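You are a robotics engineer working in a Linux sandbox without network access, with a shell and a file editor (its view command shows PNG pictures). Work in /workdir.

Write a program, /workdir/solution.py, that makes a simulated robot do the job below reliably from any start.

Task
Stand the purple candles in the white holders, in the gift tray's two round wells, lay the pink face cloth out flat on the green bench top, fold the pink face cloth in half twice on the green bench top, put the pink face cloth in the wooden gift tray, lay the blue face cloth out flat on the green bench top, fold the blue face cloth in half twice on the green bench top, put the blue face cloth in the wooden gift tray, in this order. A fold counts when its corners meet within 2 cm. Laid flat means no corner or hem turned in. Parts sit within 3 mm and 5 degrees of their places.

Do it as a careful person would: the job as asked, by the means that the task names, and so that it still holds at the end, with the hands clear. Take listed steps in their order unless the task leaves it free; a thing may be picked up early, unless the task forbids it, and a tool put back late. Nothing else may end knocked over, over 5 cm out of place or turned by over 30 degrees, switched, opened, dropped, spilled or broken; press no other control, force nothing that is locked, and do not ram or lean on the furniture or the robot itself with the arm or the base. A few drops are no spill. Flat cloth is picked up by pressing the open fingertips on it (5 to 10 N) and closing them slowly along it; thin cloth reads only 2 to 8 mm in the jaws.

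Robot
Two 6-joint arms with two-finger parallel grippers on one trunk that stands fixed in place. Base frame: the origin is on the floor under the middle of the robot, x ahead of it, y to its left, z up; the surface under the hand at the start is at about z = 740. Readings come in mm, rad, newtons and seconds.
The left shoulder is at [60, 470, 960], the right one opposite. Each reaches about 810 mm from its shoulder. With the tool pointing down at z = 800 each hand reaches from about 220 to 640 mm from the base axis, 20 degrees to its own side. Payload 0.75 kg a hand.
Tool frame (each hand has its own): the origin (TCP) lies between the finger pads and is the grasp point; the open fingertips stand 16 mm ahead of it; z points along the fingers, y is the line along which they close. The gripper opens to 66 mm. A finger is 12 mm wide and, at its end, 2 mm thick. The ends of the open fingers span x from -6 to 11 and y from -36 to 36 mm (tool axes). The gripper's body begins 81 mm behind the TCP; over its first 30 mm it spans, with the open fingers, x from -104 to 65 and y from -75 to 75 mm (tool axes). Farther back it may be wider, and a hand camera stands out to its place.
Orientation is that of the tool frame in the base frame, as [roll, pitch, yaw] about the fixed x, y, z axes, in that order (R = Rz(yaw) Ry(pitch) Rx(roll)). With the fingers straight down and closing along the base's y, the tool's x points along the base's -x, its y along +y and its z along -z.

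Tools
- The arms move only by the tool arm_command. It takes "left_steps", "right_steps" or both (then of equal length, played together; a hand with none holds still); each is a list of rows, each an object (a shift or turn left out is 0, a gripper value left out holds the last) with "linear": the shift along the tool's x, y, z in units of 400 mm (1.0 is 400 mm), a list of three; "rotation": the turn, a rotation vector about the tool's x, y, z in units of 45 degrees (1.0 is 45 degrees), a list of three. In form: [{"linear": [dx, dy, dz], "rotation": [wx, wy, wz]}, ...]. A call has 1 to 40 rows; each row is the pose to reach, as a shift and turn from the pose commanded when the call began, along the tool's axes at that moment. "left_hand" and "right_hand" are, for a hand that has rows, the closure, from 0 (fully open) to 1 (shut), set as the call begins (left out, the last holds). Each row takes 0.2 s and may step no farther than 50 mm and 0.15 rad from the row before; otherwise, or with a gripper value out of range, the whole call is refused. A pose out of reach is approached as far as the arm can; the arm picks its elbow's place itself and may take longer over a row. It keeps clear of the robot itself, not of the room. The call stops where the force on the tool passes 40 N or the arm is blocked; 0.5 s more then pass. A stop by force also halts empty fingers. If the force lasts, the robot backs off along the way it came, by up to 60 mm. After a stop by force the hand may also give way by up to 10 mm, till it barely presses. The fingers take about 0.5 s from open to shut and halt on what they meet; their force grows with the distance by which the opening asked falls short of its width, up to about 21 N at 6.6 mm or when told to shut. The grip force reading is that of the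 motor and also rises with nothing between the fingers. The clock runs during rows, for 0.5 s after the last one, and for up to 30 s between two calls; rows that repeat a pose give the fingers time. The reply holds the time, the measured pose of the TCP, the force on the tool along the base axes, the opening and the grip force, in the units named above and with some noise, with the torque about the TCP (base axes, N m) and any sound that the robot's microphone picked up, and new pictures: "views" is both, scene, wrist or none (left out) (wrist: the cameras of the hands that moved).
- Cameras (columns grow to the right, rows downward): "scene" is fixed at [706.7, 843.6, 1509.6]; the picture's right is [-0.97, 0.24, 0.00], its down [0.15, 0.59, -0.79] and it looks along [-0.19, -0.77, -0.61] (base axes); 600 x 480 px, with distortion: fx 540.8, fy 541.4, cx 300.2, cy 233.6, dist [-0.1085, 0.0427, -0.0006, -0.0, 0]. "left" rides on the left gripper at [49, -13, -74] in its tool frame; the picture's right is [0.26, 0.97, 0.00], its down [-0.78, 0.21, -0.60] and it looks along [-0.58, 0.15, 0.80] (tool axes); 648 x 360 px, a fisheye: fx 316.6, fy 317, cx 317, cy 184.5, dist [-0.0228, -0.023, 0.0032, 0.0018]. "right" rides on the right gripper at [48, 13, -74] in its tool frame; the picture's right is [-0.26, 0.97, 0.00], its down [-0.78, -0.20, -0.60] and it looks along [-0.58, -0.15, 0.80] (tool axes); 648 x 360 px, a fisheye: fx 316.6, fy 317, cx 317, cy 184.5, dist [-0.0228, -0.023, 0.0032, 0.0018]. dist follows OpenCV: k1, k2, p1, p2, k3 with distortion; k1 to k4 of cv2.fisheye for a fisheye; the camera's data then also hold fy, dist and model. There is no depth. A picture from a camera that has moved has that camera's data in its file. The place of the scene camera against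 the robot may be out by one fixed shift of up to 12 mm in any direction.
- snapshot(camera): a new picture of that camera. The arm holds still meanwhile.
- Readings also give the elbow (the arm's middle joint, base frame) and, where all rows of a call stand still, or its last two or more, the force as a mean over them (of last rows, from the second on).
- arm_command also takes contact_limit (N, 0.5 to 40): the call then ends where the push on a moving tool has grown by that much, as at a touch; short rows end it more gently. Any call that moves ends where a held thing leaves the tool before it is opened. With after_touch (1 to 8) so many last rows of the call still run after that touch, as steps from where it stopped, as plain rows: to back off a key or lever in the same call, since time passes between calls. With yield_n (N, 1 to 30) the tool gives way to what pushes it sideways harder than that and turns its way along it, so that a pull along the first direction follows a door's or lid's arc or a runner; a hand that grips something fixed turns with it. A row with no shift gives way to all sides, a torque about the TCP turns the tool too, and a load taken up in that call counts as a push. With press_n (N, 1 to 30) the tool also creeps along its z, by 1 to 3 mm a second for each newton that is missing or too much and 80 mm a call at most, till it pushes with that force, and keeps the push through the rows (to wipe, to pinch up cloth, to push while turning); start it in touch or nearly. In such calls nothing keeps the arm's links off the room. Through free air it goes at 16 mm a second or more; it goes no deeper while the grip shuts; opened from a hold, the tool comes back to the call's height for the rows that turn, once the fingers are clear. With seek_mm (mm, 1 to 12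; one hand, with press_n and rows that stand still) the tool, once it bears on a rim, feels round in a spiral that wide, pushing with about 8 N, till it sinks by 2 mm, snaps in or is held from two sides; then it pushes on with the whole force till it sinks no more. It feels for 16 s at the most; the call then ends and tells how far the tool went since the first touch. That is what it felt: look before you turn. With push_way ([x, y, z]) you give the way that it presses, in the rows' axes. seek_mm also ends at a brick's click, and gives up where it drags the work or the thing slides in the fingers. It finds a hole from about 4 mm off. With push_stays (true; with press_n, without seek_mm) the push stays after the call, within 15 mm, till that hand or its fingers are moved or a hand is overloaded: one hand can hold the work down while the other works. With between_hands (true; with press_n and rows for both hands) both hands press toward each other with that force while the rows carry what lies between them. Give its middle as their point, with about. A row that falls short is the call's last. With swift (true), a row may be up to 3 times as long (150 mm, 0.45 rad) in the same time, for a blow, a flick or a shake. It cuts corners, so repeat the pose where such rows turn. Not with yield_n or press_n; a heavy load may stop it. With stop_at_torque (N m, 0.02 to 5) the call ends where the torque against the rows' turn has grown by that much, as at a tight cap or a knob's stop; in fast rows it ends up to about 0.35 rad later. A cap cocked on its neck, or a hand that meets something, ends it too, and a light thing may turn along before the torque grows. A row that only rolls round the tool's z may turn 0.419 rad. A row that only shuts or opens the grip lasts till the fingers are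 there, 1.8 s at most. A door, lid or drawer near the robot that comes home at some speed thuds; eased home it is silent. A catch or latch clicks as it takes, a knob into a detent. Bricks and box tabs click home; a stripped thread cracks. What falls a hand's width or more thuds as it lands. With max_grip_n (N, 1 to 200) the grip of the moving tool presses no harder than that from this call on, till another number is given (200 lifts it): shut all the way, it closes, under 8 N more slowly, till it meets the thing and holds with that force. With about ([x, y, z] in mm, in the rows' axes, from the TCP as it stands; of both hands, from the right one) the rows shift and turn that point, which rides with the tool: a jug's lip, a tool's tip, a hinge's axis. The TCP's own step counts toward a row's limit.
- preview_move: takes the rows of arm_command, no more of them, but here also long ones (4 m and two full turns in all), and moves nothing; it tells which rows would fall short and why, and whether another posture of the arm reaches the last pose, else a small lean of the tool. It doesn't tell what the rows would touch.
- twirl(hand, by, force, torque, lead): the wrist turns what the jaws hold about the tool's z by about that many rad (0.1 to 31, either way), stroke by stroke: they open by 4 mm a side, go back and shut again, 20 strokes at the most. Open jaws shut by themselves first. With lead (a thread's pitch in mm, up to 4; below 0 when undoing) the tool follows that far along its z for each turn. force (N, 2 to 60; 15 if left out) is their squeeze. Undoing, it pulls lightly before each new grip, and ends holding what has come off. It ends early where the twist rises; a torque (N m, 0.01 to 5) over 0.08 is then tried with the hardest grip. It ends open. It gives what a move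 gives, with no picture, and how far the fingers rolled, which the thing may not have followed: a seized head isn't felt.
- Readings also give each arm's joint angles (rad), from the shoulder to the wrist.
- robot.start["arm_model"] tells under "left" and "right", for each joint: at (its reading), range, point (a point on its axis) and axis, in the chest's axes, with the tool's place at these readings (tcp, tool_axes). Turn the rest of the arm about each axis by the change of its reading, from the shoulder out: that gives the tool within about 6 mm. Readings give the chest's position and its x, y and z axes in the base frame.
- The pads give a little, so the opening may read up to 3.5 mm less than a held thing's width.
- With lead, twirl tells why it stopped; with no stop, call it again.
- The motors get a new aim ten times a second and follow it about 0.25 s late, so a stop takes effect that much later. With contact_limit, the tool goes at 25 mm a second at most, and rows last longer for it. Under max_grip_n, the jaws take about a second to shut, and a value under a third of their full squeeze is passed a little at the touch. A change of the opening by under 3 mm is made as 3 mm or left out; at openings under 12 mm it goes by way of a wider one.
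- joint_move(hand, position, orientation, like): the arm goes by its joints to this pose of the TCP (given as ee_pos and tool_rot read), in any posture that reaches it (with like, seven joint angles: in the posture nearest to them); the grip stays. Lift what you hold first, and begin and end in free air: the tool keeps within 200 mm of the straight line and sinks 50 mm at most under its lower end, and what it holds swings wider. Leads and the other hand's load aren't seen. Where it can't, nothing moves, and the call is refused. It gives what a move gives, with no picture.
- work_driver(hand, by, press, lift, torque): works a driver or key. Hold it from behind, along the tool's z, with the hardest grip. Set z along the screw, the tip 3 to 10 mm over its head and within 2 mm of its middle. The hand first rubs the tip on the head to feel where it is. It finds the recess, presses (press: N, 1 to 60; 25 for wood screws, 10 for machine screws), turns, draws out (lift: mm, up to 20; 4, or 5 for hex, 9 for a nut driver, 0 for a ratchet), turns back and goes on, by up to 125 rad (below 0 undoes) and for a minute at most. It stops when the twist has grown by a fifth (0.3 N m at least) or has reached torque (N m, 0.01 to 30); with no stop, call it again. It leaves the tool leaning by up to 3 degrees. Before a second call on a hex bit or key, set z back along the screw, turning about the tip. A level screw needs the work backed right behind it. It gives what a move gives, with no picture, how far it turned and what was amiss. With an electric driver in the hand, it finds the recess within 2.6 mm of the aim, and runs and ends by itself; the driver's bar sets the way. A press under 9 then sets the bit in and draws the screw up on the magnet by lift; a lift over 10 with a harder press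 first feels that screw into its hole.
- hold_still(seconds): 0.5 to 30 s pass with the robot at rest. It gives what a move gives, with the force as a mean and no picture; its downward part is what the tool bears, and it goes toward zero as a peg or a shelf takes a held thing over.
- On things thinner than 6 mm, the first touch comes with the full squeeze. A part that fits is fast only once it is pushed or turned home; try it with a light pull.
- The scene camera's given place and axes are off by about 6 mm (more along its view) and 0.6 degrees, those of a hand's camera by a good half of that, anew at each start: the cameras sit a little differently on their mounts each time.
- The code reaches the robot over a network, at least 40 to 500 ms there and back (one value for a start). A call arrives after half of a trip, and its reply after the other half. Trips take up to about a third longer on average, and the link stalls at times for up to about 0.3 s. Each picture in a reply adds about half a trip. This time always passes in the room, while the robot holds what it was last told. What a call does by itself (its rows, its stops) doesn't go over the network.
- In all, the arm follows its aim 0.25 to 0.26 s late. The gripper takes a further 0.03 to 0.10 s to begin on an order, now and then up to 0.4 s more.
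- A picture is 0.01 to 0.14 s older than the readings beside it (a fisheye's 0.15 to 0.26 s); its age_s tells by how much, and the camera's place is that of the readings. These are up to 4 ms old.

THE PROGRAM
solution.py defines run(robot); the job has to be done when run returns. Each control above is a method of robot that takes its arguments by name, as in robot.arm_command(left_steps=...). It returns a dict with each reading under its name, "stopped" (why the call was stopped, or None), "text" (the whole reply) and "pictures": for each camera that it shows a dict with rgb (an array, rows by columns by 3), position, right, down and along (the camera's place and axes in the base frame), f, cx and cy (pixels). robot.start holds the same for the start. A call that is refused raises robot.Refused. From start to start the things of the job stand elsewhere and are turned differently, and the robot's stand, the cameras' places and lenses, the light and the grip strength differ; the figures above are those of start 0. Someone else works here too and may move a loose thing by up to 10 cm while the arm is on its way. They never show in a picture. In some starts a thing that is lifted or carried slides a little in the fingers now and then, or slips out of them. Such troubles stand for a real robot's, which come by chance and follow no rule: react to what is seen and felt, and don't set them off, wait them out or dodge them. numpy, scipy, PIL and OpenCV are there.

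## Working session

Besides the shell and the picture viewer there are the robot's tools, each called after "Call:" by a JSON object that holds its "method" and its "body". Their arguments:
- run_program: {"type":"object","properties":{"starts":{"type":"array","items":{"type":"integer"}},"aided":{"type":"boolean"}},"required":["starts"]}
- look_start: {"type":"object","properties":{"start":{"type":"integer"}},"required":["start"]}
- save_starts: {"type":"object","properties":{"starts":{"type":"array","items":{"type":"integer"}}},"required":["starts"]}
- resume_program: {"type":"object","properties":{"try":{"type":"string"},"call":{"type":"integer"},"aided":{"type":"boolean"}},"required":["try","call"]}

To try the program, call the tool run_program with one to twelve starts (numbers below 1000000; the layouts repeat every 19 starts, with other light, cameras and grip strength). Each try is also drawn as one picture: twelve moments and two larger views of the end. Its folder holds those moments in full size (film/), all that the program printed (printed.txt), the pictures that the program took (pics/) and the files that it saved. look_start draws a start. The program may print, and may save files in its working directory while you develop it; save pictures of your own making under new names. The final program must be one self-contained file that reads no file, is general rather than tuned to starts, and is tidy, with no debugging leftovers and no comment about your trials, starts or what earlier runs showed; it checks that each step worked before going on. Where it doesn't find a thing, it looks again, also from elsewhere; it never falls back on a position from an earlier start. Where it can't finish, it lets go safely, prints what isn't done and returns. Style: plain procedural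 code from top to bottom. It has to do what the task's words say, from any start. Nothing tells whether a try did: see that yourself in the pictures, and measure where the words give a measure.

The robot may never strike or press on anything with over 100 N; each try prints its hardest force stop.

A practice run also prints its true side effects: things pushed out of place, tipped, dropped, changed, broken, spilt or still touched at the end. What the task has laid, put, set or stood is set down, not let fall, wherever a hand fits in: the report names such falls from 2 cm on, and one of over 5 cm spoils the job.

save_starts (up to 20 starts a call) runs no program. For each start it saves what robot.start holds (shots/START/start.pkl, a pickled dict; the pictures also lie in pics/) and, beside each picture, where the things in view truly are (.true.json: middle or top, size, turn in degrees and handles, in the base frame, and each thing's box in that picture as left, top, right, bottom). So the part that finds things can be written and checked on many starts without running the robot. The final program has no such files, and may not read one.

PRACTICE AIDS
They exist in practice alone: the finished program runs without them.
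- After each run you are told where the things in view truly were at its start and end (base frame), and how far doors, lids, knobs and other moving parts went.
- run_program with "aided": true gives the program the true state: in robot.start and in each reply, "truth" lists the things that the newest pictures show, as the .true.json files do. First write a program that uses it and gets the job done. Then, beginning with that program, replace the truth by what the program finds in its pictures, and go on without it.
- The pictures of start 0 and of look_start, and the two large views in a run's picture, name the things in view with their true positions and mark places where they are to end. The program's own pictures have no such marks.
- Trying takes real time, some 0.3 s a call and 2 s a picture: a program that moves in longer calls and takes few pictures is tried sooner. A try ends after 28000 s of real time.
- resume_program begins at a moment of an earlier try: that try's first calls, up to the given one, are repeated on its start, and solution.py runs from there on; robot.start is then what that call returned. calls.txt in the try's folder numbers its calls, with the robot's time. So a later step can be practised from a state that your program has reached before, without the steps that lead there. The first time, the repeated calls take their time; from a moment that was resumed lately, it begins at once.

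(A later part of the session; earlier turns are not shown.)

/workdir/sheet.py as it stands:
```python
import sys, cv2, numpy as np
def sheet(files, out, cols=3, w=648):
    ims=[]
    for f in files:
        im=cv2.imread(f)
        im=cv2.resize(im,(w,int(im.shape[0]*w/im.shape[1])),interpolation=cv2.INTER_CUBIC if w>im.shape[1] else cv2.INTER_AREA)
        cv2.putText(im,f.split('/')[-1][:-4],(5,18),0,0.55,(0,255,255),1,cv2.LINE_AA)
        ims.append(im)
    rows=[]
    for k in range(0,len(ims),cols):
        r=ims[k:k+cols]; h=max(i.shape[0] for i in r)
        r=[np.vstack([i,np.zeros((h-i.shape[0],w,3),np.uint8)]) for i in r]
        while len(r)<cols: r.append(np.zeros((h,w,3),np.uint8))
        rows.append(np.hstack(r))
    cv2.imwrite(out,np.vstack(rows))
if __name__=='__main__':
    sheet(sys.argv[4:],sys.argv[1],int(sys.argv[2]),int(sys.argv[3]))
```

Call:
{"method": "run_program", "body": {"starts": [0,1,6,7], "aided": true}}

```text
start 0: the program ran to its end; ended at 40 s after 26 calls; force stops 0; side effects: spa cup is still touched; picture: runs/003_start0/film.png
truly, at the start (base frame, mm): white votive holder middle [331.0, 32.0, 764.0], turned -83.0 degrees; purple votive candle middle [387.0, 139.0, 774.0], turned 161.0 degrees; white votive holder middle [456.0, -109.0, 764.0], turned 68.0 degrees; purple votive candle middle [367.0, -56.0, 774.0], turned 115.0 degrees; pink face cloth middle [356.0, 273.0, 757.0], its own corners [[355.0, 360.0, 743.0], [314.0, 243.0, 743.0], [354.0, 227.0, 757.0], [446.0, 385.0, 743.0]], 44% lying open; green bench top top [599.0, -5.0, 740.0], turned -90.0 degrees; wooden gift tray top [526.0, -290.0, 745.0], turned -90.0 degrees; blue face cloth middle [626.0, 234.0, 768.0], its own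 corners [[625.0, 303.0, 743.0], [617.0, 196.0, 744.0], [596.0, 134.0, 743.0], [679.0, 230.0, 754.0]], 20% lying open; wooden gift tray middle [494.0, -290.0, 757.0], turned -90.0 degrees; lantern knob middle [359.0, 490.0, 754.0], turned 90.0 degrees; cream pillar candle middle [359.0, 565.0, 778.0], turned -90.0 degrees; lantern roof middle [519.0, 555.0, 776.0], turned -90.0 degrees
truly, at the end (base frame, mm): white votive holder middle [331.0, 32.0, 764.0], turned -83.0 degrees; purple votive candle middle [387.0, 139.0, 774.0], turned 161.0 degrees; white votive holder middle [320.0, -242.0, 817.0], turned 27.0 degrees; purple votive candle middle [367.0, -56.0, 774.0], turned 115.0 degrees; pink face cloth middle [356.0, 273.0, 757.0], its own corners [[355.0, 360.0, 743.0], [314.0, 243.0, 743.0], [354.0, 227.0, 757.0], [446.0, 385.0, 743.0]], 44% lying open; green bench top top [599.0, -5.0, 740.0], turned -90.0 degrees; wooden gift tray top [526.0, -290.0, 745.0], turned -90.0 degrees; blue face cloth middle [626.0, 234.0, 768.0], its own corners [[625.0, 303.0, 743.0], [617.0, 196.0, 744.0], [596.0, 134.0, 743.0], [679.0, 230.0, 754.0]], 20% lying open; wooden gift tray middle [494.0, -290.0, 757.0], turned -90.0 degrees; lantern knob middle [359.0, 490.0, 754.0], turned 90.0 degrees; cream pillar candle middle [359.0, 565.0, 778.0], turned -90.0 degrees; lantern roof middle [519.0, 555.0, 776.0], turned -90.0 degrees; brass candle cup middle [359.0, 645.0, 756.0], turned -90.0 degrees; red t-shirt middle [505.0, -638.0, 771.0], its own corners (two of the hem, then the upper outer ends) [[434.0, -640.0, 741.0], [496.0, -639.0, 742.0], [534.0, -734.0, 741.0], [447.0, -558.0, 746.0]], the middle of its top edge [588.0, -636.0, 743.0], 19% lying open
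[294.0, -290.0, 1000] [ 293.6 -289.7  994.1]
[294.0, -290.0, 900] [ 292.1 -291.3  898.9]
[329.0, -250.0, 860] [ 324.4 -254.9  854.5]
[329.0, -250.0, 815] [ 328.1 -251.8  813.3]
[329.0, -330.0, 815] [ 323.9 -329.6  807.6]
[329.0, -250.0, 815] [ 324.3 -252.3  810.9]
[329.0, -250.0, 860] [ 323.2 -253.5  849.8]
[329.0, -250.0, 860] [ 323.8 -253.2  850.8]
[394.0, -290.0, 950] [ 391.8 -292.1  938.7]
[367.0, -56.0, 774.0] [365.1 -60.5 893.2]
[367.0, -56.0, 774.0] [367.4 -57.7 846.4]
[456.0, -109.0, 764.0] [ 452.8 -112.4  895.2]
[456.0, -109.0, 764.0] [ 454.2 -111.2  846.4]
width 48.3 [ 457.2 -109.1  785. ] [{'name': 'white votive holder', 'centre': [331.0, 32.0, 764.0], 'size': [49.0, 49.0, 48.0], 'yaw': -83.0, 'tilt': 0, 'foot_top_z': [740.0, 788.0]}, {'name': 'white votive holder', 'centre': [452.0, -104.0, 764.0], 'size': [49.0, 49.0, 48.0], 'yaw': 69.0, 'tilt': 0, 'foot_top_z': [740.0, 788.0]}]
width 48.3 [ 452.4 -112.5  842.8] [{'name': 'white votive holder', 'centre': [331.0, 32.0, 764.0], 'size': [49.0, 49.0, 48.0], 'yaw': -83.0, 'tilt': 0, 'foot_top_z': [740.0, 788.0]}, {'name': 'white votive holder', 'centre': [447.0, -108.0, 822.0], 'size': [49.0, 49.0, 48.0], 'yaw': 69.0, 'tilt': 2, 'foot_top_z': [796.0, 847.0]}]
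width 48.3 [ 324.9 -250.3  871.6] [{'name': 'white votive holder', 'centre': [331.0, 32.0, 764.0], 'size': [49.0, 49.0, 48.0], 'yaw': -83.0, 'tilt': 0, 'foot_top_z': [740.0, 788.0]}, {'name': 'white votive holder', 'centre': [319.0, -243.0, 850.0], 'size': [49.0, 49.0, 48.0], 'yaw': 27.0, 'tilt': 2, 'foot_top_z': [825.0, 875.0]}]
width 48.3 [ 326.2 -249.7  838.2] [{'name': 'white votive holder', 'centre': [331.0, 32.0, 764.0], 'size': [49.0, 49.0, 48.0], 'yaw': -83.0, 'tilt': 0, 'foot_top_z': [740.0, 788.0]}, {'name': 'white votive holder', 'centre': [320.0, -242.0, 817.0], 'size': [49.0, 49.0, 48.0], 'yaw': 27.0, 'tilt': 2, 'foot_top_z': [792.0, 841.0]}]

start 1: the program ran to its end; ended at 42 s after 30 calls; force stops 0; side effects: spa cup is still touched; picture: runs/003_start1/film.png
truly, at the start (base frame, mm): white votive holder middle [304.0, 125.0, 764.0], turned 178.0 degrees; purple votive candle middle [358.0, -108.0, 774.0], turned 140.0 degrees; white votive holder middle [469.0, -126.0, 764.0], turned -1.0 degrees; purple votive candle middle [313.0, -25.0, 774.0], turned -24.0 degrees; pink face cloth middle [372.0, 292.0, 758.0], its own corners [[366.0, 367.0, 743.0], [330.0, 258.0, 743.0], [375.0, 246.0, 754.0], [463.0, 382.0, 743.0]], 40% lying open; green bench top top [599.0, -5.0, 740.0], turned -90.0 degrees; wooden gift tray top [526.0, -290.0, 745.0], turned -90.0 degrees; blue face cloth middle [604.0, 311.0, 766.0], its own corners [[610.0, 375.0, 743.0], [606.0, 272.0, 743.0], [566.0, 199.0, 747.0], [657.0, 304.0, 768.0]], 25% lying open; lantern knob middle [359.0, 490.0, 754.0], turned 90.0 degrees; cream pillar candle middle [359.0, 565.0, 778.0], turned -90.0 degrees; lantern roof middle [519.0, 555.0, 776.0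], turned -90.0 degrees; wooden gift tray middle [494.0, -290.0, 757.0], turned -90.0 degrees
truly, at the end (base frame, mm): white votive holder middle [304.0, 125.0, 764.0], turned 178.0 degrees; purple votive candle middle [358.0, -108.0, 774.0], turned 140.0 degrees; white votive holder middle [331.0, -251.0, 821.0], turned -39.0 degrees; purple votive candle middle [313.0, -25.0, 774.0], turned -24.0 degrees; pink face cloth middle [372.0, 292.0, 758.0], its own corners [[366.0, 367.0, 743.0], [330.0, 258.0, 743.0], [375.0, 246.0, 754.0], [463.0, 382.0, 743.0]], 40% lying open; green bench top top [599.0, -5.0, 740.0], turned -90.0 degrees; wooden gift tray top [526.0, -290.0, 745.0], turned -90.0 degrees; blue face cloth middle [604.0, 311.0, 766.0], its own corners [[610.0, 375.0, 743.0], [606.0, 272.0, 743.0], [566.0, 199.0, 747.0], [657.0, 304.0, 768.0]], 25% lying open; wooden gift tray middle [494.0, -290.0, 757.0], turned -90.0 degrees; lantern knob middle [359.0, 490.0, 754.0], turned 90.0 degrees; cream pillar candle middle [359.0, 565.0, 778.0], turned -90.0 degrees; lantern roof middle [519.0, 555.0, 776.0], turned -90.0 degrees; red t-shirt middle [505.0, -638.0, 771.0], its own corners (two of the hem, then the upper outer ends) [[434.0, -640.0, 741.0], [496.0, -639.0, 742.0], [534.0, -734.0, 741.0], [447.0, -558.0, 746.0]], the middle of its top edge [588.0, -636.0, 743.0], 19% lying open; brass candle cup middle [359.0, 645.0, 756.0], turned -90.0 degrees
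[294.0, -290.0, 1000] [ 292.8 -289.2  993.7]
[294.0, -290.0, 900] [ 291.4 -291.   899.9]
[329.0, -250.0, 860] [ 323.4 -254.4  856.2]
[329.0, -250.0, 815] [ 327.1 -251.   811.9]
[329.0, -330.0, 815] [ 323.  -328.7  808.5]
[329.0, -250.0, 815] [ 325.6 -252.7  811.8]
[329.0, -250.0, 860] [ 323.6 -254.5  847. ]
[329.0, -250.0, 860] [ 324.  -253.9  850. ]
[394.0, -290.0, 950] [ 389.1 -290.2  936.8]
[358.0, -108.0, 774.0] [ 355.9 -111.   892.8]
[358.0, -108.0, 774.0] [ 356.9 -109.3  846.9]
[469.0, -126.0, 764.0] [ 467.2 -129.7  891.7]
[469.0, -126.0, 764.0] [ 468.1 -127.8  847. ]
width 47.8 [ 468.2 -127.4  782.6] [{'name': 'white votive holder', 'centre': [304.0, 125.0, 764.0], 'size': [49.0, 49.0, 48.0], 'yaw': 178.0, 'tilt': 0, 'foot_top_z': [740.0, 788.0]}, {'name': 'white votive holder', 'centre': [469.0, -125.0, 764.0], 'size': [49.0, 49.0, 48.0], 'yaw': -1.0, 'tilt': 0, 'foot_top_z': [740.0, 788.0]}]
width 47.8 [ 467.2 -132.2  843.3] [{'name': 'white votive holder', 'centre': [304.0, 125.0, 764.0], 'size': [49.0, 49.0, 48.0], 'yaw': 178.0, 'tilt': 0, 'foot_top_z': [740.0, 788.0]}, {'name': 'white votive holder', 'centre': [468.0, -131.0, 825.0], 'size': [49.0, 49.0, 48.0], 'yaw': -2.0, 'tilt': 2, 'foot_top_z': [800.0, 850.0]}]
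width 47.8 [ 327.1 -252.2  871.7] [{'name': 'white votive holder', 'centre': [304.0, 125.0, 764.0], 'size': [49.0, 49.0, 48.0], 'yaw': 178.0, 'tilt': 0, 'foot_top_z': [740.0, 788.0]}, {'name': 'white votive holder', 'centre': [331.0, -253.0, 854.0], 'size': [49.0, 49.0, 48.0], 'yaw': -39.0, 'tilt': 3, 'foot_top_z': [828.0, 880.0]}]
width 47.8 [ 328.3 -252.3  838.3] [{'name': 'white votive holder', 'centre': [304.0, 125.0, 764.0], 'size': [49.0, 49.0, 48.0], 'yaw': 178.0, 'tilt': 0, 'foot_top_z': [740.0, 788.0]}, {'name': 'white votive holder', 'centre': [331.0, -251.0, 821.0], 'size': [49.0, 49.0, 48.0], 'yaw': -39.0, 'tilt': 4, 'foot_top_z': [794.0, 847.0]}]

start 6: the program ran to its end; ended at 43 s after 28 calls; force stops 0; side effects: spa cup is still touched; picture: runs/003_start6/film.png
truly, at the start (base frame, mm): white votive holder middle [437.0, -86.0, 764.0], turned 133.0 degrees; purple votive candle middle [475.0, 43.0, 774.0], turned -122.0 degrees; white votive holder middle [300.0, -119.0, 764.0], turned -122.0 degrees; purple votive candle middle [409.0, -4.0, 774.0], turned -14.0 degrees; pink face cloth middle [402.0, 279.0, 756.0], its own corners [[417.0, 354.0, 743.0], [367.0, 256.0, 742.0], [465.0, 254.0, 749.0], [499.0, 381.0, 743.0]], 43% lying open; green bench top top [599.0, -5.0, 740.0], turned -90.0 degrees; wooden gift tray top [526.0, -290.0, 745.0], turned -90.0 degrees; blue face cloth middle [629.0, 264.0, 766.0], its own corners [[597.0, 332.0, 743.0], [643.0, 240.0, 744.0], [656.0, 153.0, 746.0], [682.0, 261.0, 794.0]], 21% lying open; wooden gift tray middle [494.0, -290.0, 757.0], turned -90.0 degrees
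truly, at the end (base frame, mm): white votive holder middle [437.0, -86.0, 764.0], turned 133.0 degrees; purple votive candle middle [475.0, 43.0, 774.0], turned -122.0 degrees; white votive holder middle [330.0, -250.0, 819.0], turned -177.0 degrees; purple votive candle middle [409.0, -4.0, 774.0], turned -14.0 degrees; pink face cloth middle [402.0, 279.0, 756.0], its own corners [[417.0, 354.0, 743.0], [367.0, 256.0, 742.0], [465.0, 254.0, 749.0], [499.0, 381.0, 743.0]], 43% lying open; green bench top top [599.0, -5.0, 740.0], turned -90.0 degrees; wooden gift tray top [526.0, -290.0, 745.0], turned -90.0 degrees; blue face cloth middle [629.0, 264.0, 766.0], its own corners [[597.0, 332.0, 743.0], [643.0, 240.0, 744.0], [656.0, 153.0, 746.0], [682.0, 261.0, 794.0]], 21% lying open; wooden gift tray middle [494.0, -290.0, 757.0], turned -90.0 degrees; lantern knob middle [359.0, 490.0, 754.0], turned 90.0 degrees; cream pillar candle middle [359.0, 565.0, 778.0], turned -90.0 degrees; lantern roof middle [519.0, 555.0, 776.0], turned -90.0 degrees; brass candle cup middle [359.0, 645.0, 756.0], turned -90.0 degrees; red t-shirt middle [505.0, -638.0, 771.0], its own corners (two of the hem, then the upper outer ends) [[434.0, -640.0, 741.0], [496.0, -639.0, 742.0], [534.0, -734.0, 741.0], [447.0, -558.0, 746.0]], the middle of its top edge [588.0, -636.0, 743.0], 19% lying open
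[294.0, -290.0, 1000] [ 293.6 -289.3  994.5]
[294.0, -290.0, 900] [ 290.5 -291.6  897.9]
[329.0, -250.0, 860] [ 322.5 -253.8  855.5]
[329.0, -250.0, 815] [ 326.  -250.7  814.8]
[329.0, -330.0, 815] [ 323.2 -333.1  809.1]
[329.0, -250.0, 815] [ 325.7 -254.3  810.3]
[329.0, -250.0, 860] [ 323.9 -256.2  848.6]
[329.0, -250.0, 860] [ 323.7 -254.6  850.3]
[394.0, -290.0, 950] [ 389.6 -292.2  937.7]
[409.0, -4.0, 774.0] [407.   -5.8 891.6]
[409.0, -4.0, 774.0] [408.6  -3.5 845.5]
[300.0, -119.0, 764.0] [ 296.7 -118.5  886.5]
[300.0, -119.0, 764.0] [ 297.5 -117.5  848.6]
width 47.9 [ 299.7 -119.9  783.8] [{'name': 'white votive holder', 'centre': [437.0, -86.0, 764.0], 'size': [49.0, 49.0, 48.0], 'yaw': 133.0, 'tilt': 0, 'foot_top_z': [740.0, 788.0]}, {'name': 'white votive holder', 'centre': [301.0, -119.0, 764.0], 'size': [49.0, 49.0, 48.0], 'yaw': -121.0, 'tilt': 0, 'foot_top_z': [740.0, 788.0]}]
width 47.9 [ 299.1 -121.9  850.6] [{'name': 'white votive holder', 'centre': [437.0, -86.0, 764.0], 'size': [49.0, 49.0, 48.0], 'yaw': 133.0, 'tilt': 0, 'foot_top_z': [740.0, 788.0]}, {'name': 'white votive holder', 'centre': [299.0, -120.0, 831.0], 'size': [49.0, 49.0, 48.0], 'yaw': -121.0, 'tilt': 2, 'foot_top_z': [806.0, 856.0]}]
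width 47.9 [ 326.3 -250.6  870.7] [{'name': 'white votive holder', 'centre': [437.0, -86.0, 764.0], 'size': [49.0, 49.0, 48.0], 'yaw': 133.0, 'tilt': 0, 'foot_top_z': [740.0, 788.0]}, {'name': 'white votive holder', 'centre': [327.0, -251.0, 851.0], 'size': [49.0, 49.0, 48.0], 'yaw': -177.0, 'tilt': 1, 'foot_top_z': [827.0, 876.0]}]
width 47.9 [ 328.1 -249.8  838.2] [{'name': 'white votive holder', 'centre': [437.0, -86.0, 764.0], 'size': [49.0, 49.0, 48.0], 'yaw': 133.0, 'tilt': 0, 'foot_top_z': [740.0, 788.0]}, {'name': 'white votive holder', 'centre': [330.0, -250.0, 819.0], 'size': [49.0, 49.0, 48.0], 'yaw': -177.0, 'tilt': 0, 'foot_top_z': [795.0, 843.0]}]

start 7: the program ran to its end; ended at 41 s after 26 calls; force stops 0; side effects: spa cup is still touched; picture: runs/003_start7/film.png
truly, at the start (base frame, mm): white votive holder middle [493.0, -34.0, 764.0], turned -106.0 degrees; purple votive candle middle [366.0, 35.0, 774.0], turned 170.0 degrees; white votive holder middle [429.0, -115.0, 764.0], turned 17.0 degrees; purple votive candle middle [355.0, -38.0, 774.0], turned -47.0 degrees; pink face cloth middle [356.0, 275.0, 758.0], its own corners [[360.0, 367.0, 743.0], [318.0, 262.0, 746.0], [381.0, 261.0, 773.0], [443.0, 375.0, 743.0]], 41% lying open; green bench top top [599.0, -5.0, 740.0], turned -90.0 degrees; wooden gift tray top [526.0, -290.0, 745.0], turned -90.0 degrees; blue face cloth middle [557.0, 210.0, 760.0], its own corners [[585.0, 278.0, 744.0], [563.0, 182.0, 744.0], [497.0, 119.0, 743.0], [487.0, 204.0, 760.0]], 29% lying open; wooden gift tray middle [494.0, -290.0, 757.0], turned -90.0 degrees; lantern knob middle [359.0, 490.0, 754.0], turned 90.0 degrees
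truly, at the end (base frame, mm): white votive holder middle [493.0, -34.0, 764.0], turned -106.0 degrees; purple votive candle middle [366.0, 35.0, 774.0], turned 170.0 degrees; white votive holder middle [328.0, -251.0, 818.0], turned -27.0 degrees; purple votive candle middle [355.0, -38.0, 774.0], turned -47.0 degrees; pink face cloth middle [356.0, 275.0, 758.0], its own corners [[360.0, 367.0, 743.0], [318.0, 262.0, 746.0], [381.0, 261.0, 773.0], [443.0, 375.0, 743.0]], 41% lying open; green bench top top [599.0, -5.0, 740.0], turned -90.0 degrees; wooden gift tray top [526.0, -290.0, 745.0], turned -90.0 degrees; blue face cloth middle [557.0, 210.0, 760.0], its own corners [[585.0, 278.0, 744.0], [563.0, 182.0, 744.0], [497.0, 119.0, 743.0], [487.0, 204.0, 760.0]], 29% lying open; wooden gift tray middle [494.0, -290.0, 757.0], turned -90.0 degrees; lantern knob middle [359.0, 490.0, 754.0], turned 90.0 degrees; cream pillar candle middle [359.0, 565.0, 778.0], turned -90.0 degrees; lantern roof middle [519.0, 555.0, 776.0], turned -90.0 degrees; brass candle cup middle [359.0, 645.0, 756.0], turned -90.0 degrees; red t-shirt middle [505.0, -638.0, 771.0], its own corners (two of the hem, then the upper outer ends) [[434.0, -640.0, 741.0], [496.0, -639.0, 742.0], [534.0, -734.0, 741.0], [447.0, -558.0, 746.0]], the middle of its top edge [588.0, -636.0, 743.0], 19% lying open
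[294.0, -290.0, 1000] [ 293.7 -289.3  994.5]
[294.0, -290.0, 900] [ 294.8 -289.7  900.9]
[329.0, -250.0, 860] [ 326.3 -254.9  856.9]
[329.0, -250.0, 815] [ 329.1 -252.   815.6]
[329.0, -330.0, 815] [ 325.3 -332.1  809.8]
[329.0, -250.0, 815] [ 324.5 -254.2  811.9]
[329.0, -250.0, 860] [ 323.4 -255.3  848.4]
[329.0, -250.0, 860] [ 324.4 -254.8  850.1]
[394.0, -290.0, 950] [ 389.1 -291.6  936.2]
[355.0, -38.0, 774.0] [352.1 -41.8 892.4]
[355.0, -38.0, 774.0] [353.5 -39.3 847.4]
[429.0, -115.0, 764.0] [ 429.7 -117.7  880.8]
[429.0, -115.0, 764.0] [ 429.7 -117.3  846.4]
width 48.2 [ 428.8 -114.3  784.2] [{'name': 'white votive holder', 'centre': [493.0, -34.0, 764.0], 'size': [49.0, 49.0, 48.0], 'yaw': -106.0, 'tilt': 0, 'foot_top_z': [740.0, 788.0]}, {'name': 'white votive holder', 'centre': [430.0, -115.0, 764.0], 'size': [49.0, 49.0, 48.0], 'yaw': 17.0, 'tilt': 0, 'foot_top_z': [740.0, 788.0]}]
width 48.2 [ 423.5 -119.2  842.7] [{'name': 'white votive holder', 'centre': [493.0, -34.0, 764.0], 'size': [49.0, 49.0, 48.0], 'yaw': -106.0, 'tilt': 0, 'foot_top_z': [740.0, 788.0]}, {'name': 'white votive holder', 'centre': [423.0, -119.0, 822.0], 'size': [49.0, 49.0, 48.0], 'yaw': 17.0, 'tilt': 2, 'foot_top_z': [797.0, 847.0]}]
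width 48.2 [ 327.6 -250.3  870.7] [{'name': 'white votive holder', 'centre': [493.0, -34.0, 764.0], 'size': [49.0, 49.0, 48.0], 'yaw': -106.0, 'tilt': 0, 'foot_top_z': [740.0, 788.0]}, {'name': 'white votive holder', 'centre': [326.0, -250.0, 850.0], 'size': [49.0, 49.0, 48.0], 'yaw': -27.0, 'tilt': 3, 'foot_top_z': [824.0, 875.0]}]
width 48.2 [ 328.1 -249.5  839. ] [{'name': 'white votive holder', 'centre': [493.0, -34.0, 764.0], 'size': [49.0, 49.0, 48.0], 'yaw': -106.0, 'tilt': 0, 'foot_top_z': [740.0, 788.0]}, {'name': 'white votive holder', 'centre': [328.0, -251.0, 818.0], 'size': [49.0, 49.0, 48.0], 'yaw': -27.0, 'tilt': 2, 'foot_top_z': [793.0, 843.0]}]
```

```bash
cd /workdir; ls runs; 
```

```text
002_start0
003_start0
003_start1
003_start6
003_start7
```

```bash
cd /workdir; ls runs/003_start0 | tr '\n' ' '; for s in 0 1 6 7; do tail -1 runs/003_start$s/log.jsonl | python3 -c "import json,sys; d=json.loads(sys.stdin.read()); print(d['real'],d['clock'])"; done; python3 sheet.py view/a.png 3 648 $(ls runs/003_start0/n*_right.png | tail -n +2 | head -21)
```

```text
calls.txt film film.png log.jsonl n000_left.png n000_right.png n000_scene.png n002_scene.png n004_right.png n005_right.png n006_right.png n007_right.png n008_right.png n009_right.png n010_right.png n011_right.png n012_right.png n014_right.png n015_right.png n017_right.png n018_right.png n020_right.png n022_right.png n023_right.png n024_right.png n024_scene.png n025_right.png n025_scene.png n026_right.png n026_scene.png pics printed.txt solution.py 68.45380020141602 40.2
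70.0842080116272 42.1
69.29543948173523 42.7
67.67128300666809 40.3
```

View /workdir/view/a.png

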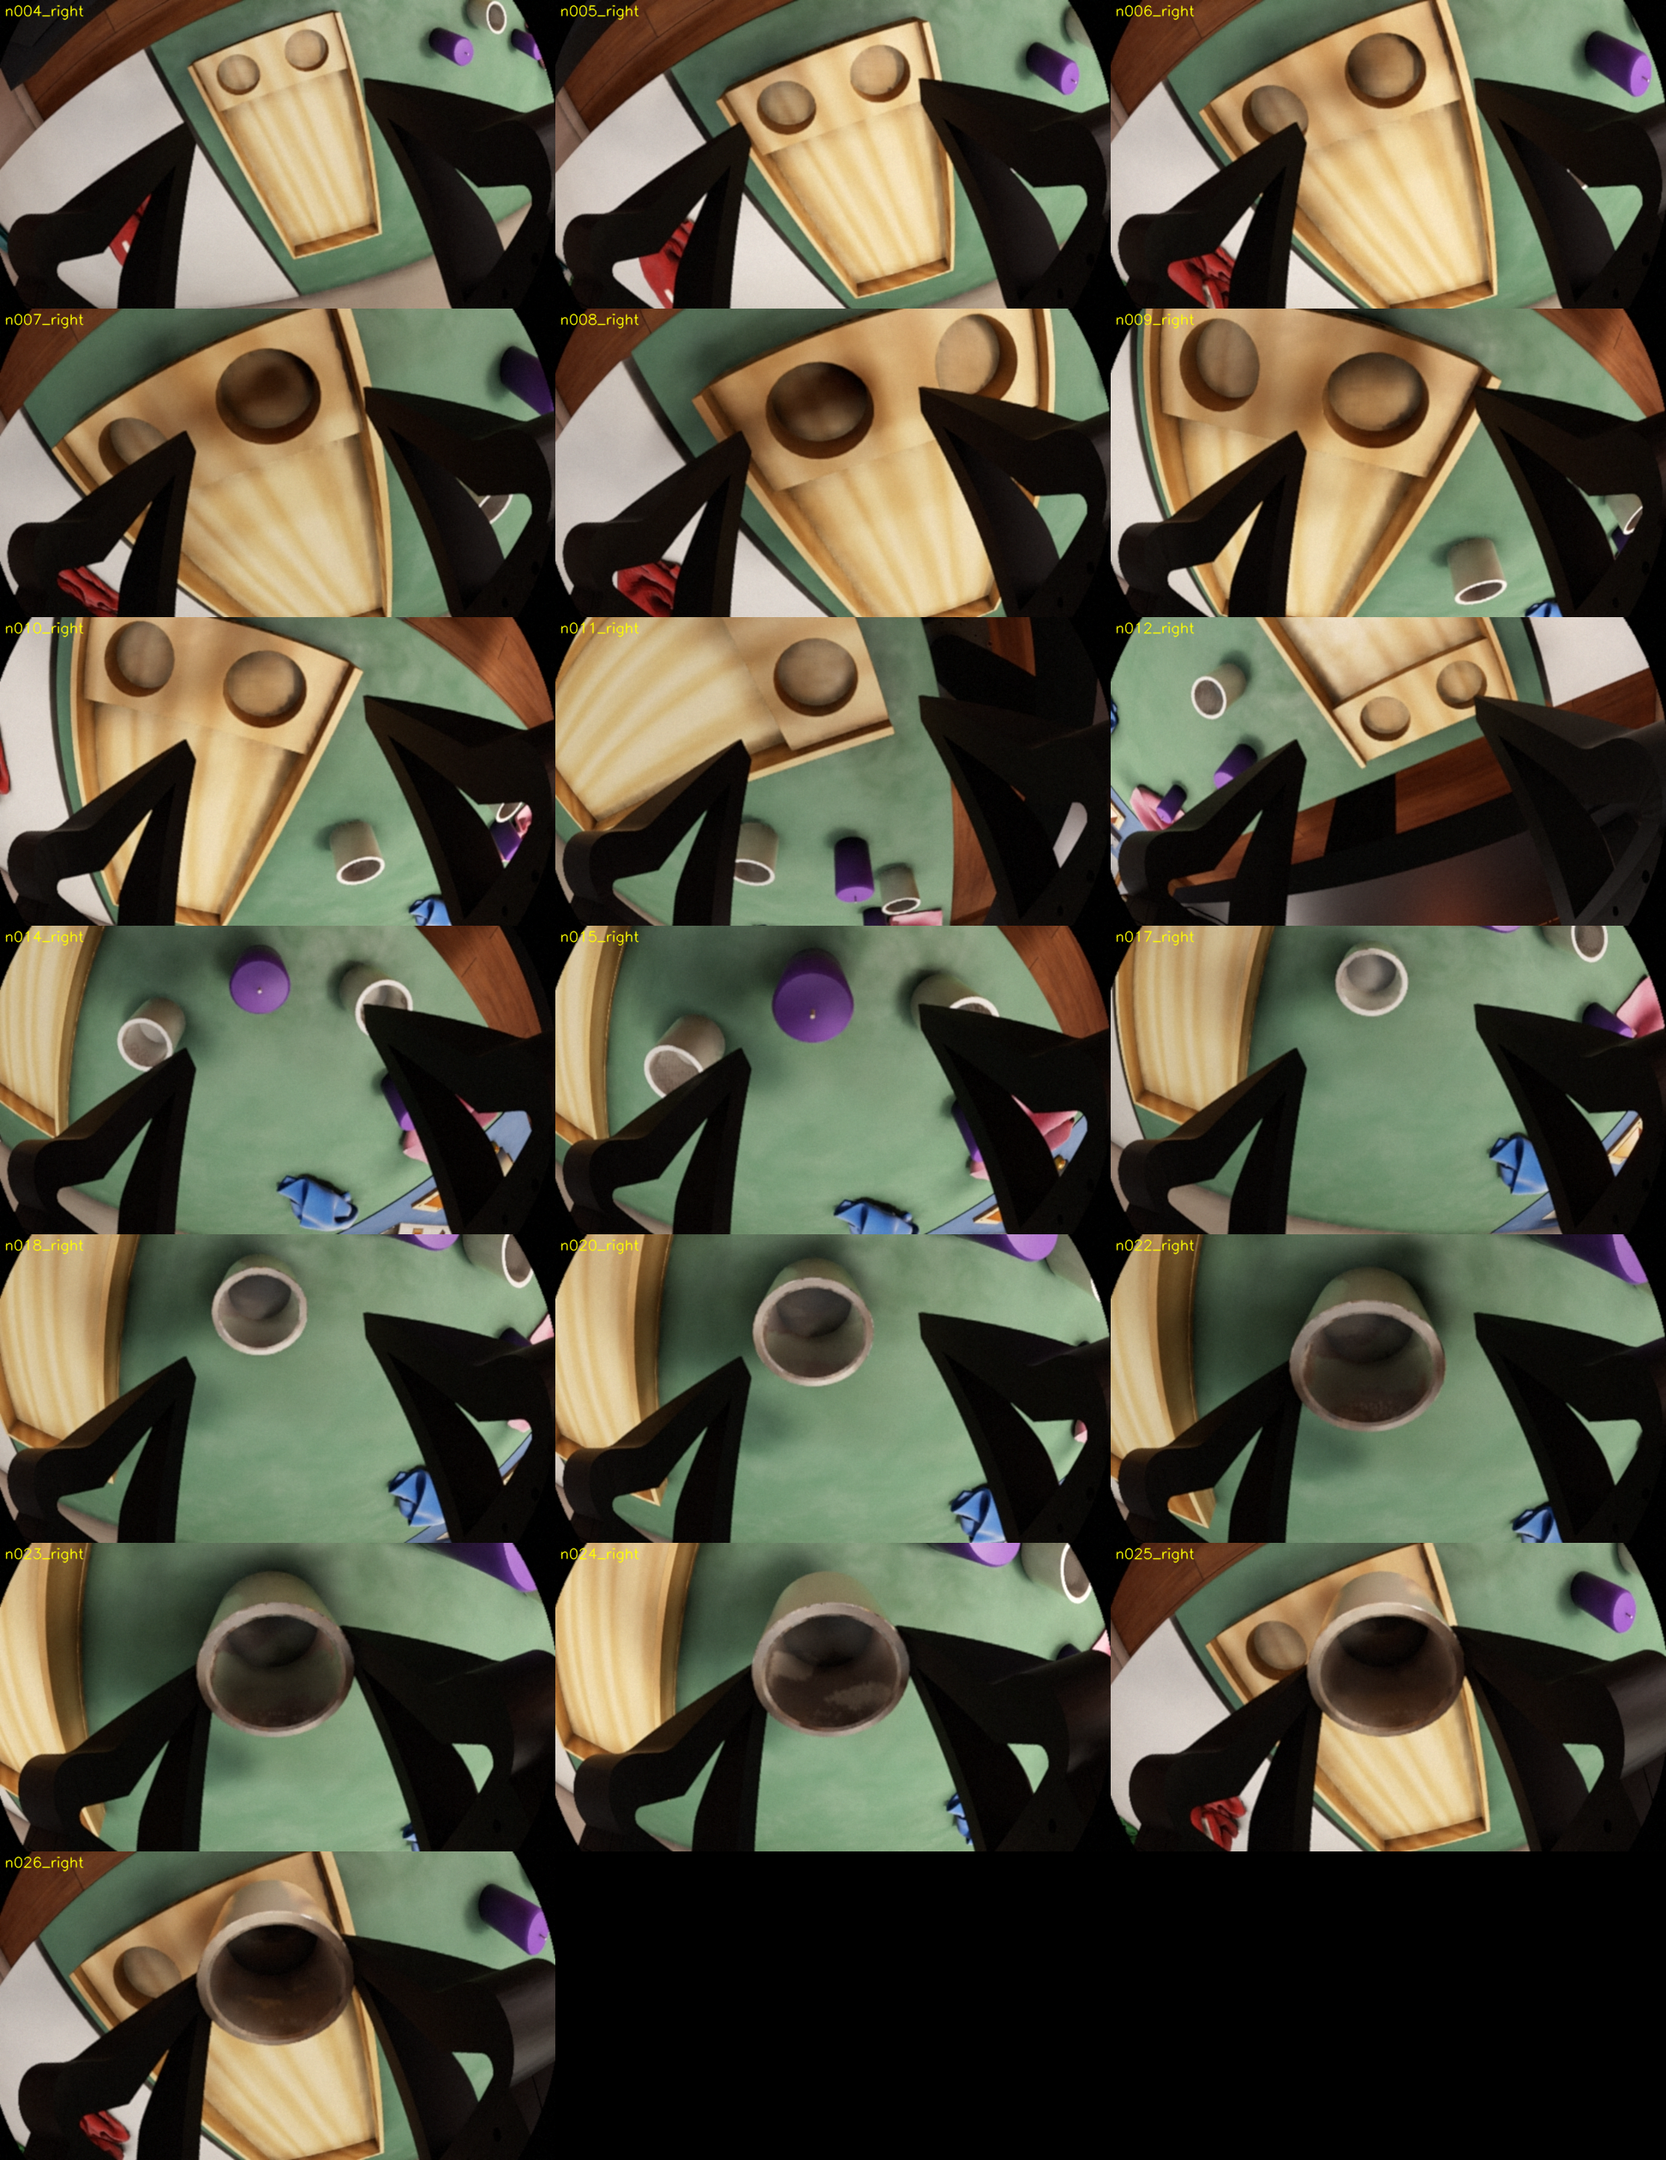

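```bash
cd /workdir; cat > dev/geo.py <<'E'
import json, numpy as np, cv2
from scipy.spatial.transform import Rotation as Rot
def load(run):
    return [json.loads(l) for l in open(f'{run}/log.jsonl')]
def pic(run, L, n, cam):
    c = {k: (np.array(v) if isinstance(v, list) else v) for k, v in L[n]['pics'][cam].items()}
    c['rgb'] = cv2.imread(f'{run}/n{n:03d}_{cam}.png')[:, :, ::-1].copy()
    return c
def axes(c):
    return np.array([c['right'], c['down'], c['along']])
def project(c, P):
    q = (np.asarray(P, float) - c['position']) @ axes(c).T
    k = c['dist']
    if c['model'] == 'fisheye':
        r = np.hypot(q[..., 0], q[..., 1]) + 1e-9
        t = np.arctan2(r, q[..., 2]); t2 = t * t
        s = t * (1 + t2 * (k[0] + t2 * (k[1] + t2 * (k[2] + t2 * k[3])))) / r
        x, y = q[..., 0] * s, q[..., 1] * s
    else:
        a, b = q[..., 0] / q[..., 2], q[..., 1] / q[..., 2]
        r2 = a * a + b * b
        s = 1 + r2 * (k[0] + r2 * (k[1] + r2 * k[4]))
        x = a * s + 2 * k[2] * a * b + k[3] * (r2 + 2 * a * a)
        y = b * s + k[2] * (r2 + 2 * b * b) + 2 * k[3] * a * b
    return np.stack([c['cx'] + c['f'] * x, c['cy'] + c['fy'] * y], -1)
def rays(c, uv):
    uv = np.asarray(uv, float)
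    x, y = (uv[..., 0] - c['cx']) / c['f'], (uv[..., 1] - c['cy']) / c['fy']
    k = c['dist']
    if c['model'] == 'fisheye':
        d = np.hypot(x, y) + 1e-9; t = d
        for _ in range(8):
            t2 = t * t
            t = d / (1 + t2 * (k[0] + t2 * (k[1] + t2 * (k[2] + t2 * k[3]))))
        q = np.stack([x / d * np.sin(t), y / d * np.sin(t), np.cos(t)], -1)
    else:
        a, b = x, y
        for _ in range(10):
            r2 = a * a + b * b
            s = 1 + r2 * (k[0] + r2 * (k[1] + r2 * k[4]))
            a, b = (x - 2 * k[2] * a * b - k[3] * (r2 + 2 * a * a)) / s, (y - k[2] * (r2 + 2 * b * b) - 2 * k[3] * a * b) / s
        q = np.stack([a, b, np.ones_like(a)], -1); q /= np.linalg.norm(q, axis=-1, keepdims=True)
    return q @ axes(c)
def on_plane(c, uv, z):
    d = rays(c, uv)
    return c['position'] + d * ((z - c['position'][2]) / d[..., 2])[..., None]
def topview(c, z, x0, x1, y0, y1, res=1.0):
    """rows: x decreasing... picture with +x up, +y left"""
    X, Y = np.meshgrid(np.arange(x1, x0, -res), np.arange(y1, y0, -res), indexing='ij')
    uv = project(c, np.stack([X, Y, np.full_like(X, z)], -1)).astype(np.float32)
    return cv2.remap(c['rgb'], uv[..., 0], uv[..., 1], cv2.INTER_CUBIC)
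E
python3 - <<'E'
import sys; sys.path.insert(0,'dev')
from geo import *
run='runs/003_start7'; L=load(run)
ims=[]
for n in (7,10,12):
    print(n,list(L[n]['pics']))
    c=pic(run,L,n,'right')
    ims.append(cv2.resize(c['rgb'],None,fx=2,fy=2,interpolation=cv2.INTER_CUBIC))
cv2.imwrite('view/a.png',np.vstack(ims)[:,:,::-1])
for s in (0,1,6,7):
    L=load(f'runs/003_start{s}')
    for n in (4,10):
        e=L[n]; R=Rot.from_euler('xyz',e['right_tool_rot']).as_matrix(); c=e['pics']['right']
        print(s,np.round(R.T@(np.array(c['position'])-e['right_ee_pos']),1),np.round(R.T@c['along'],3),np.round(R.T@c['right'],3),c['f'],c['cx'],c['cy'],c['dist'])
E
```

```text
7 ['right']
10 ['right']
12 ['right']
0 [ 50.2  13.8 -74. ] [-0.578 -0.153  0.802] [-0.257  0.966 -0.   ] 316.6 317.0 184.5 [-0.0228, -0.023, 0.0032, 0.0018]
0 [ 49.2  14.6 -74. ] [-0.578 -0.153  0.802] [-0.255  0.967  0.   ] 316.6 317.0 184.5 [-0.0228, -0.023, 0.0032, 0.0018]
1 [ 48.4  11.9 -74.1] [-0.577 -0.155  0.802] [-0.257  0.966  0.003] 316.6 317.0 184.5 [-0.0228, -0.023, 0.0032, 0.0018]
1 [ 49.1  11.7 -74.1] [-0.576 -0.153  0.803] [-0.255  0.967  0.001] 316.6 317.0 184.5 [-0.0228, -0.023, 0.0032, 0.0018]
6 [ 48.   13.5 -74. ] [-0.578 -0.152  0.802] [-0.256  0.967 -0.   ] 316.6 317.0 184.5 [-0.0228, -0.023, 0.0032, 0.0018]
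6 [ 47.7  12.6 -74.1] [-0.576 -0.153  0.803] [-0.257  0.966  0.   ] 316.6 317.0 184.5 [-0.0228, -0.023, 0.0032, 0.0018]
7 [ 47.6  11.6 -74. ] [-0.578 -0.155  0.801] [-0.256  0.967  0.002] 316.6 317.0 184.5 [-0.0228, -0.023, 0.0032, 0.0018]
7 [ 48.5  11.4 -73.7] [-0.577 -0.155  0.802] [-0.256  0.967  0.003] 316.6 317.0 184.5 [-0.0228, -0.023, 0.0032, 0.0018]
```

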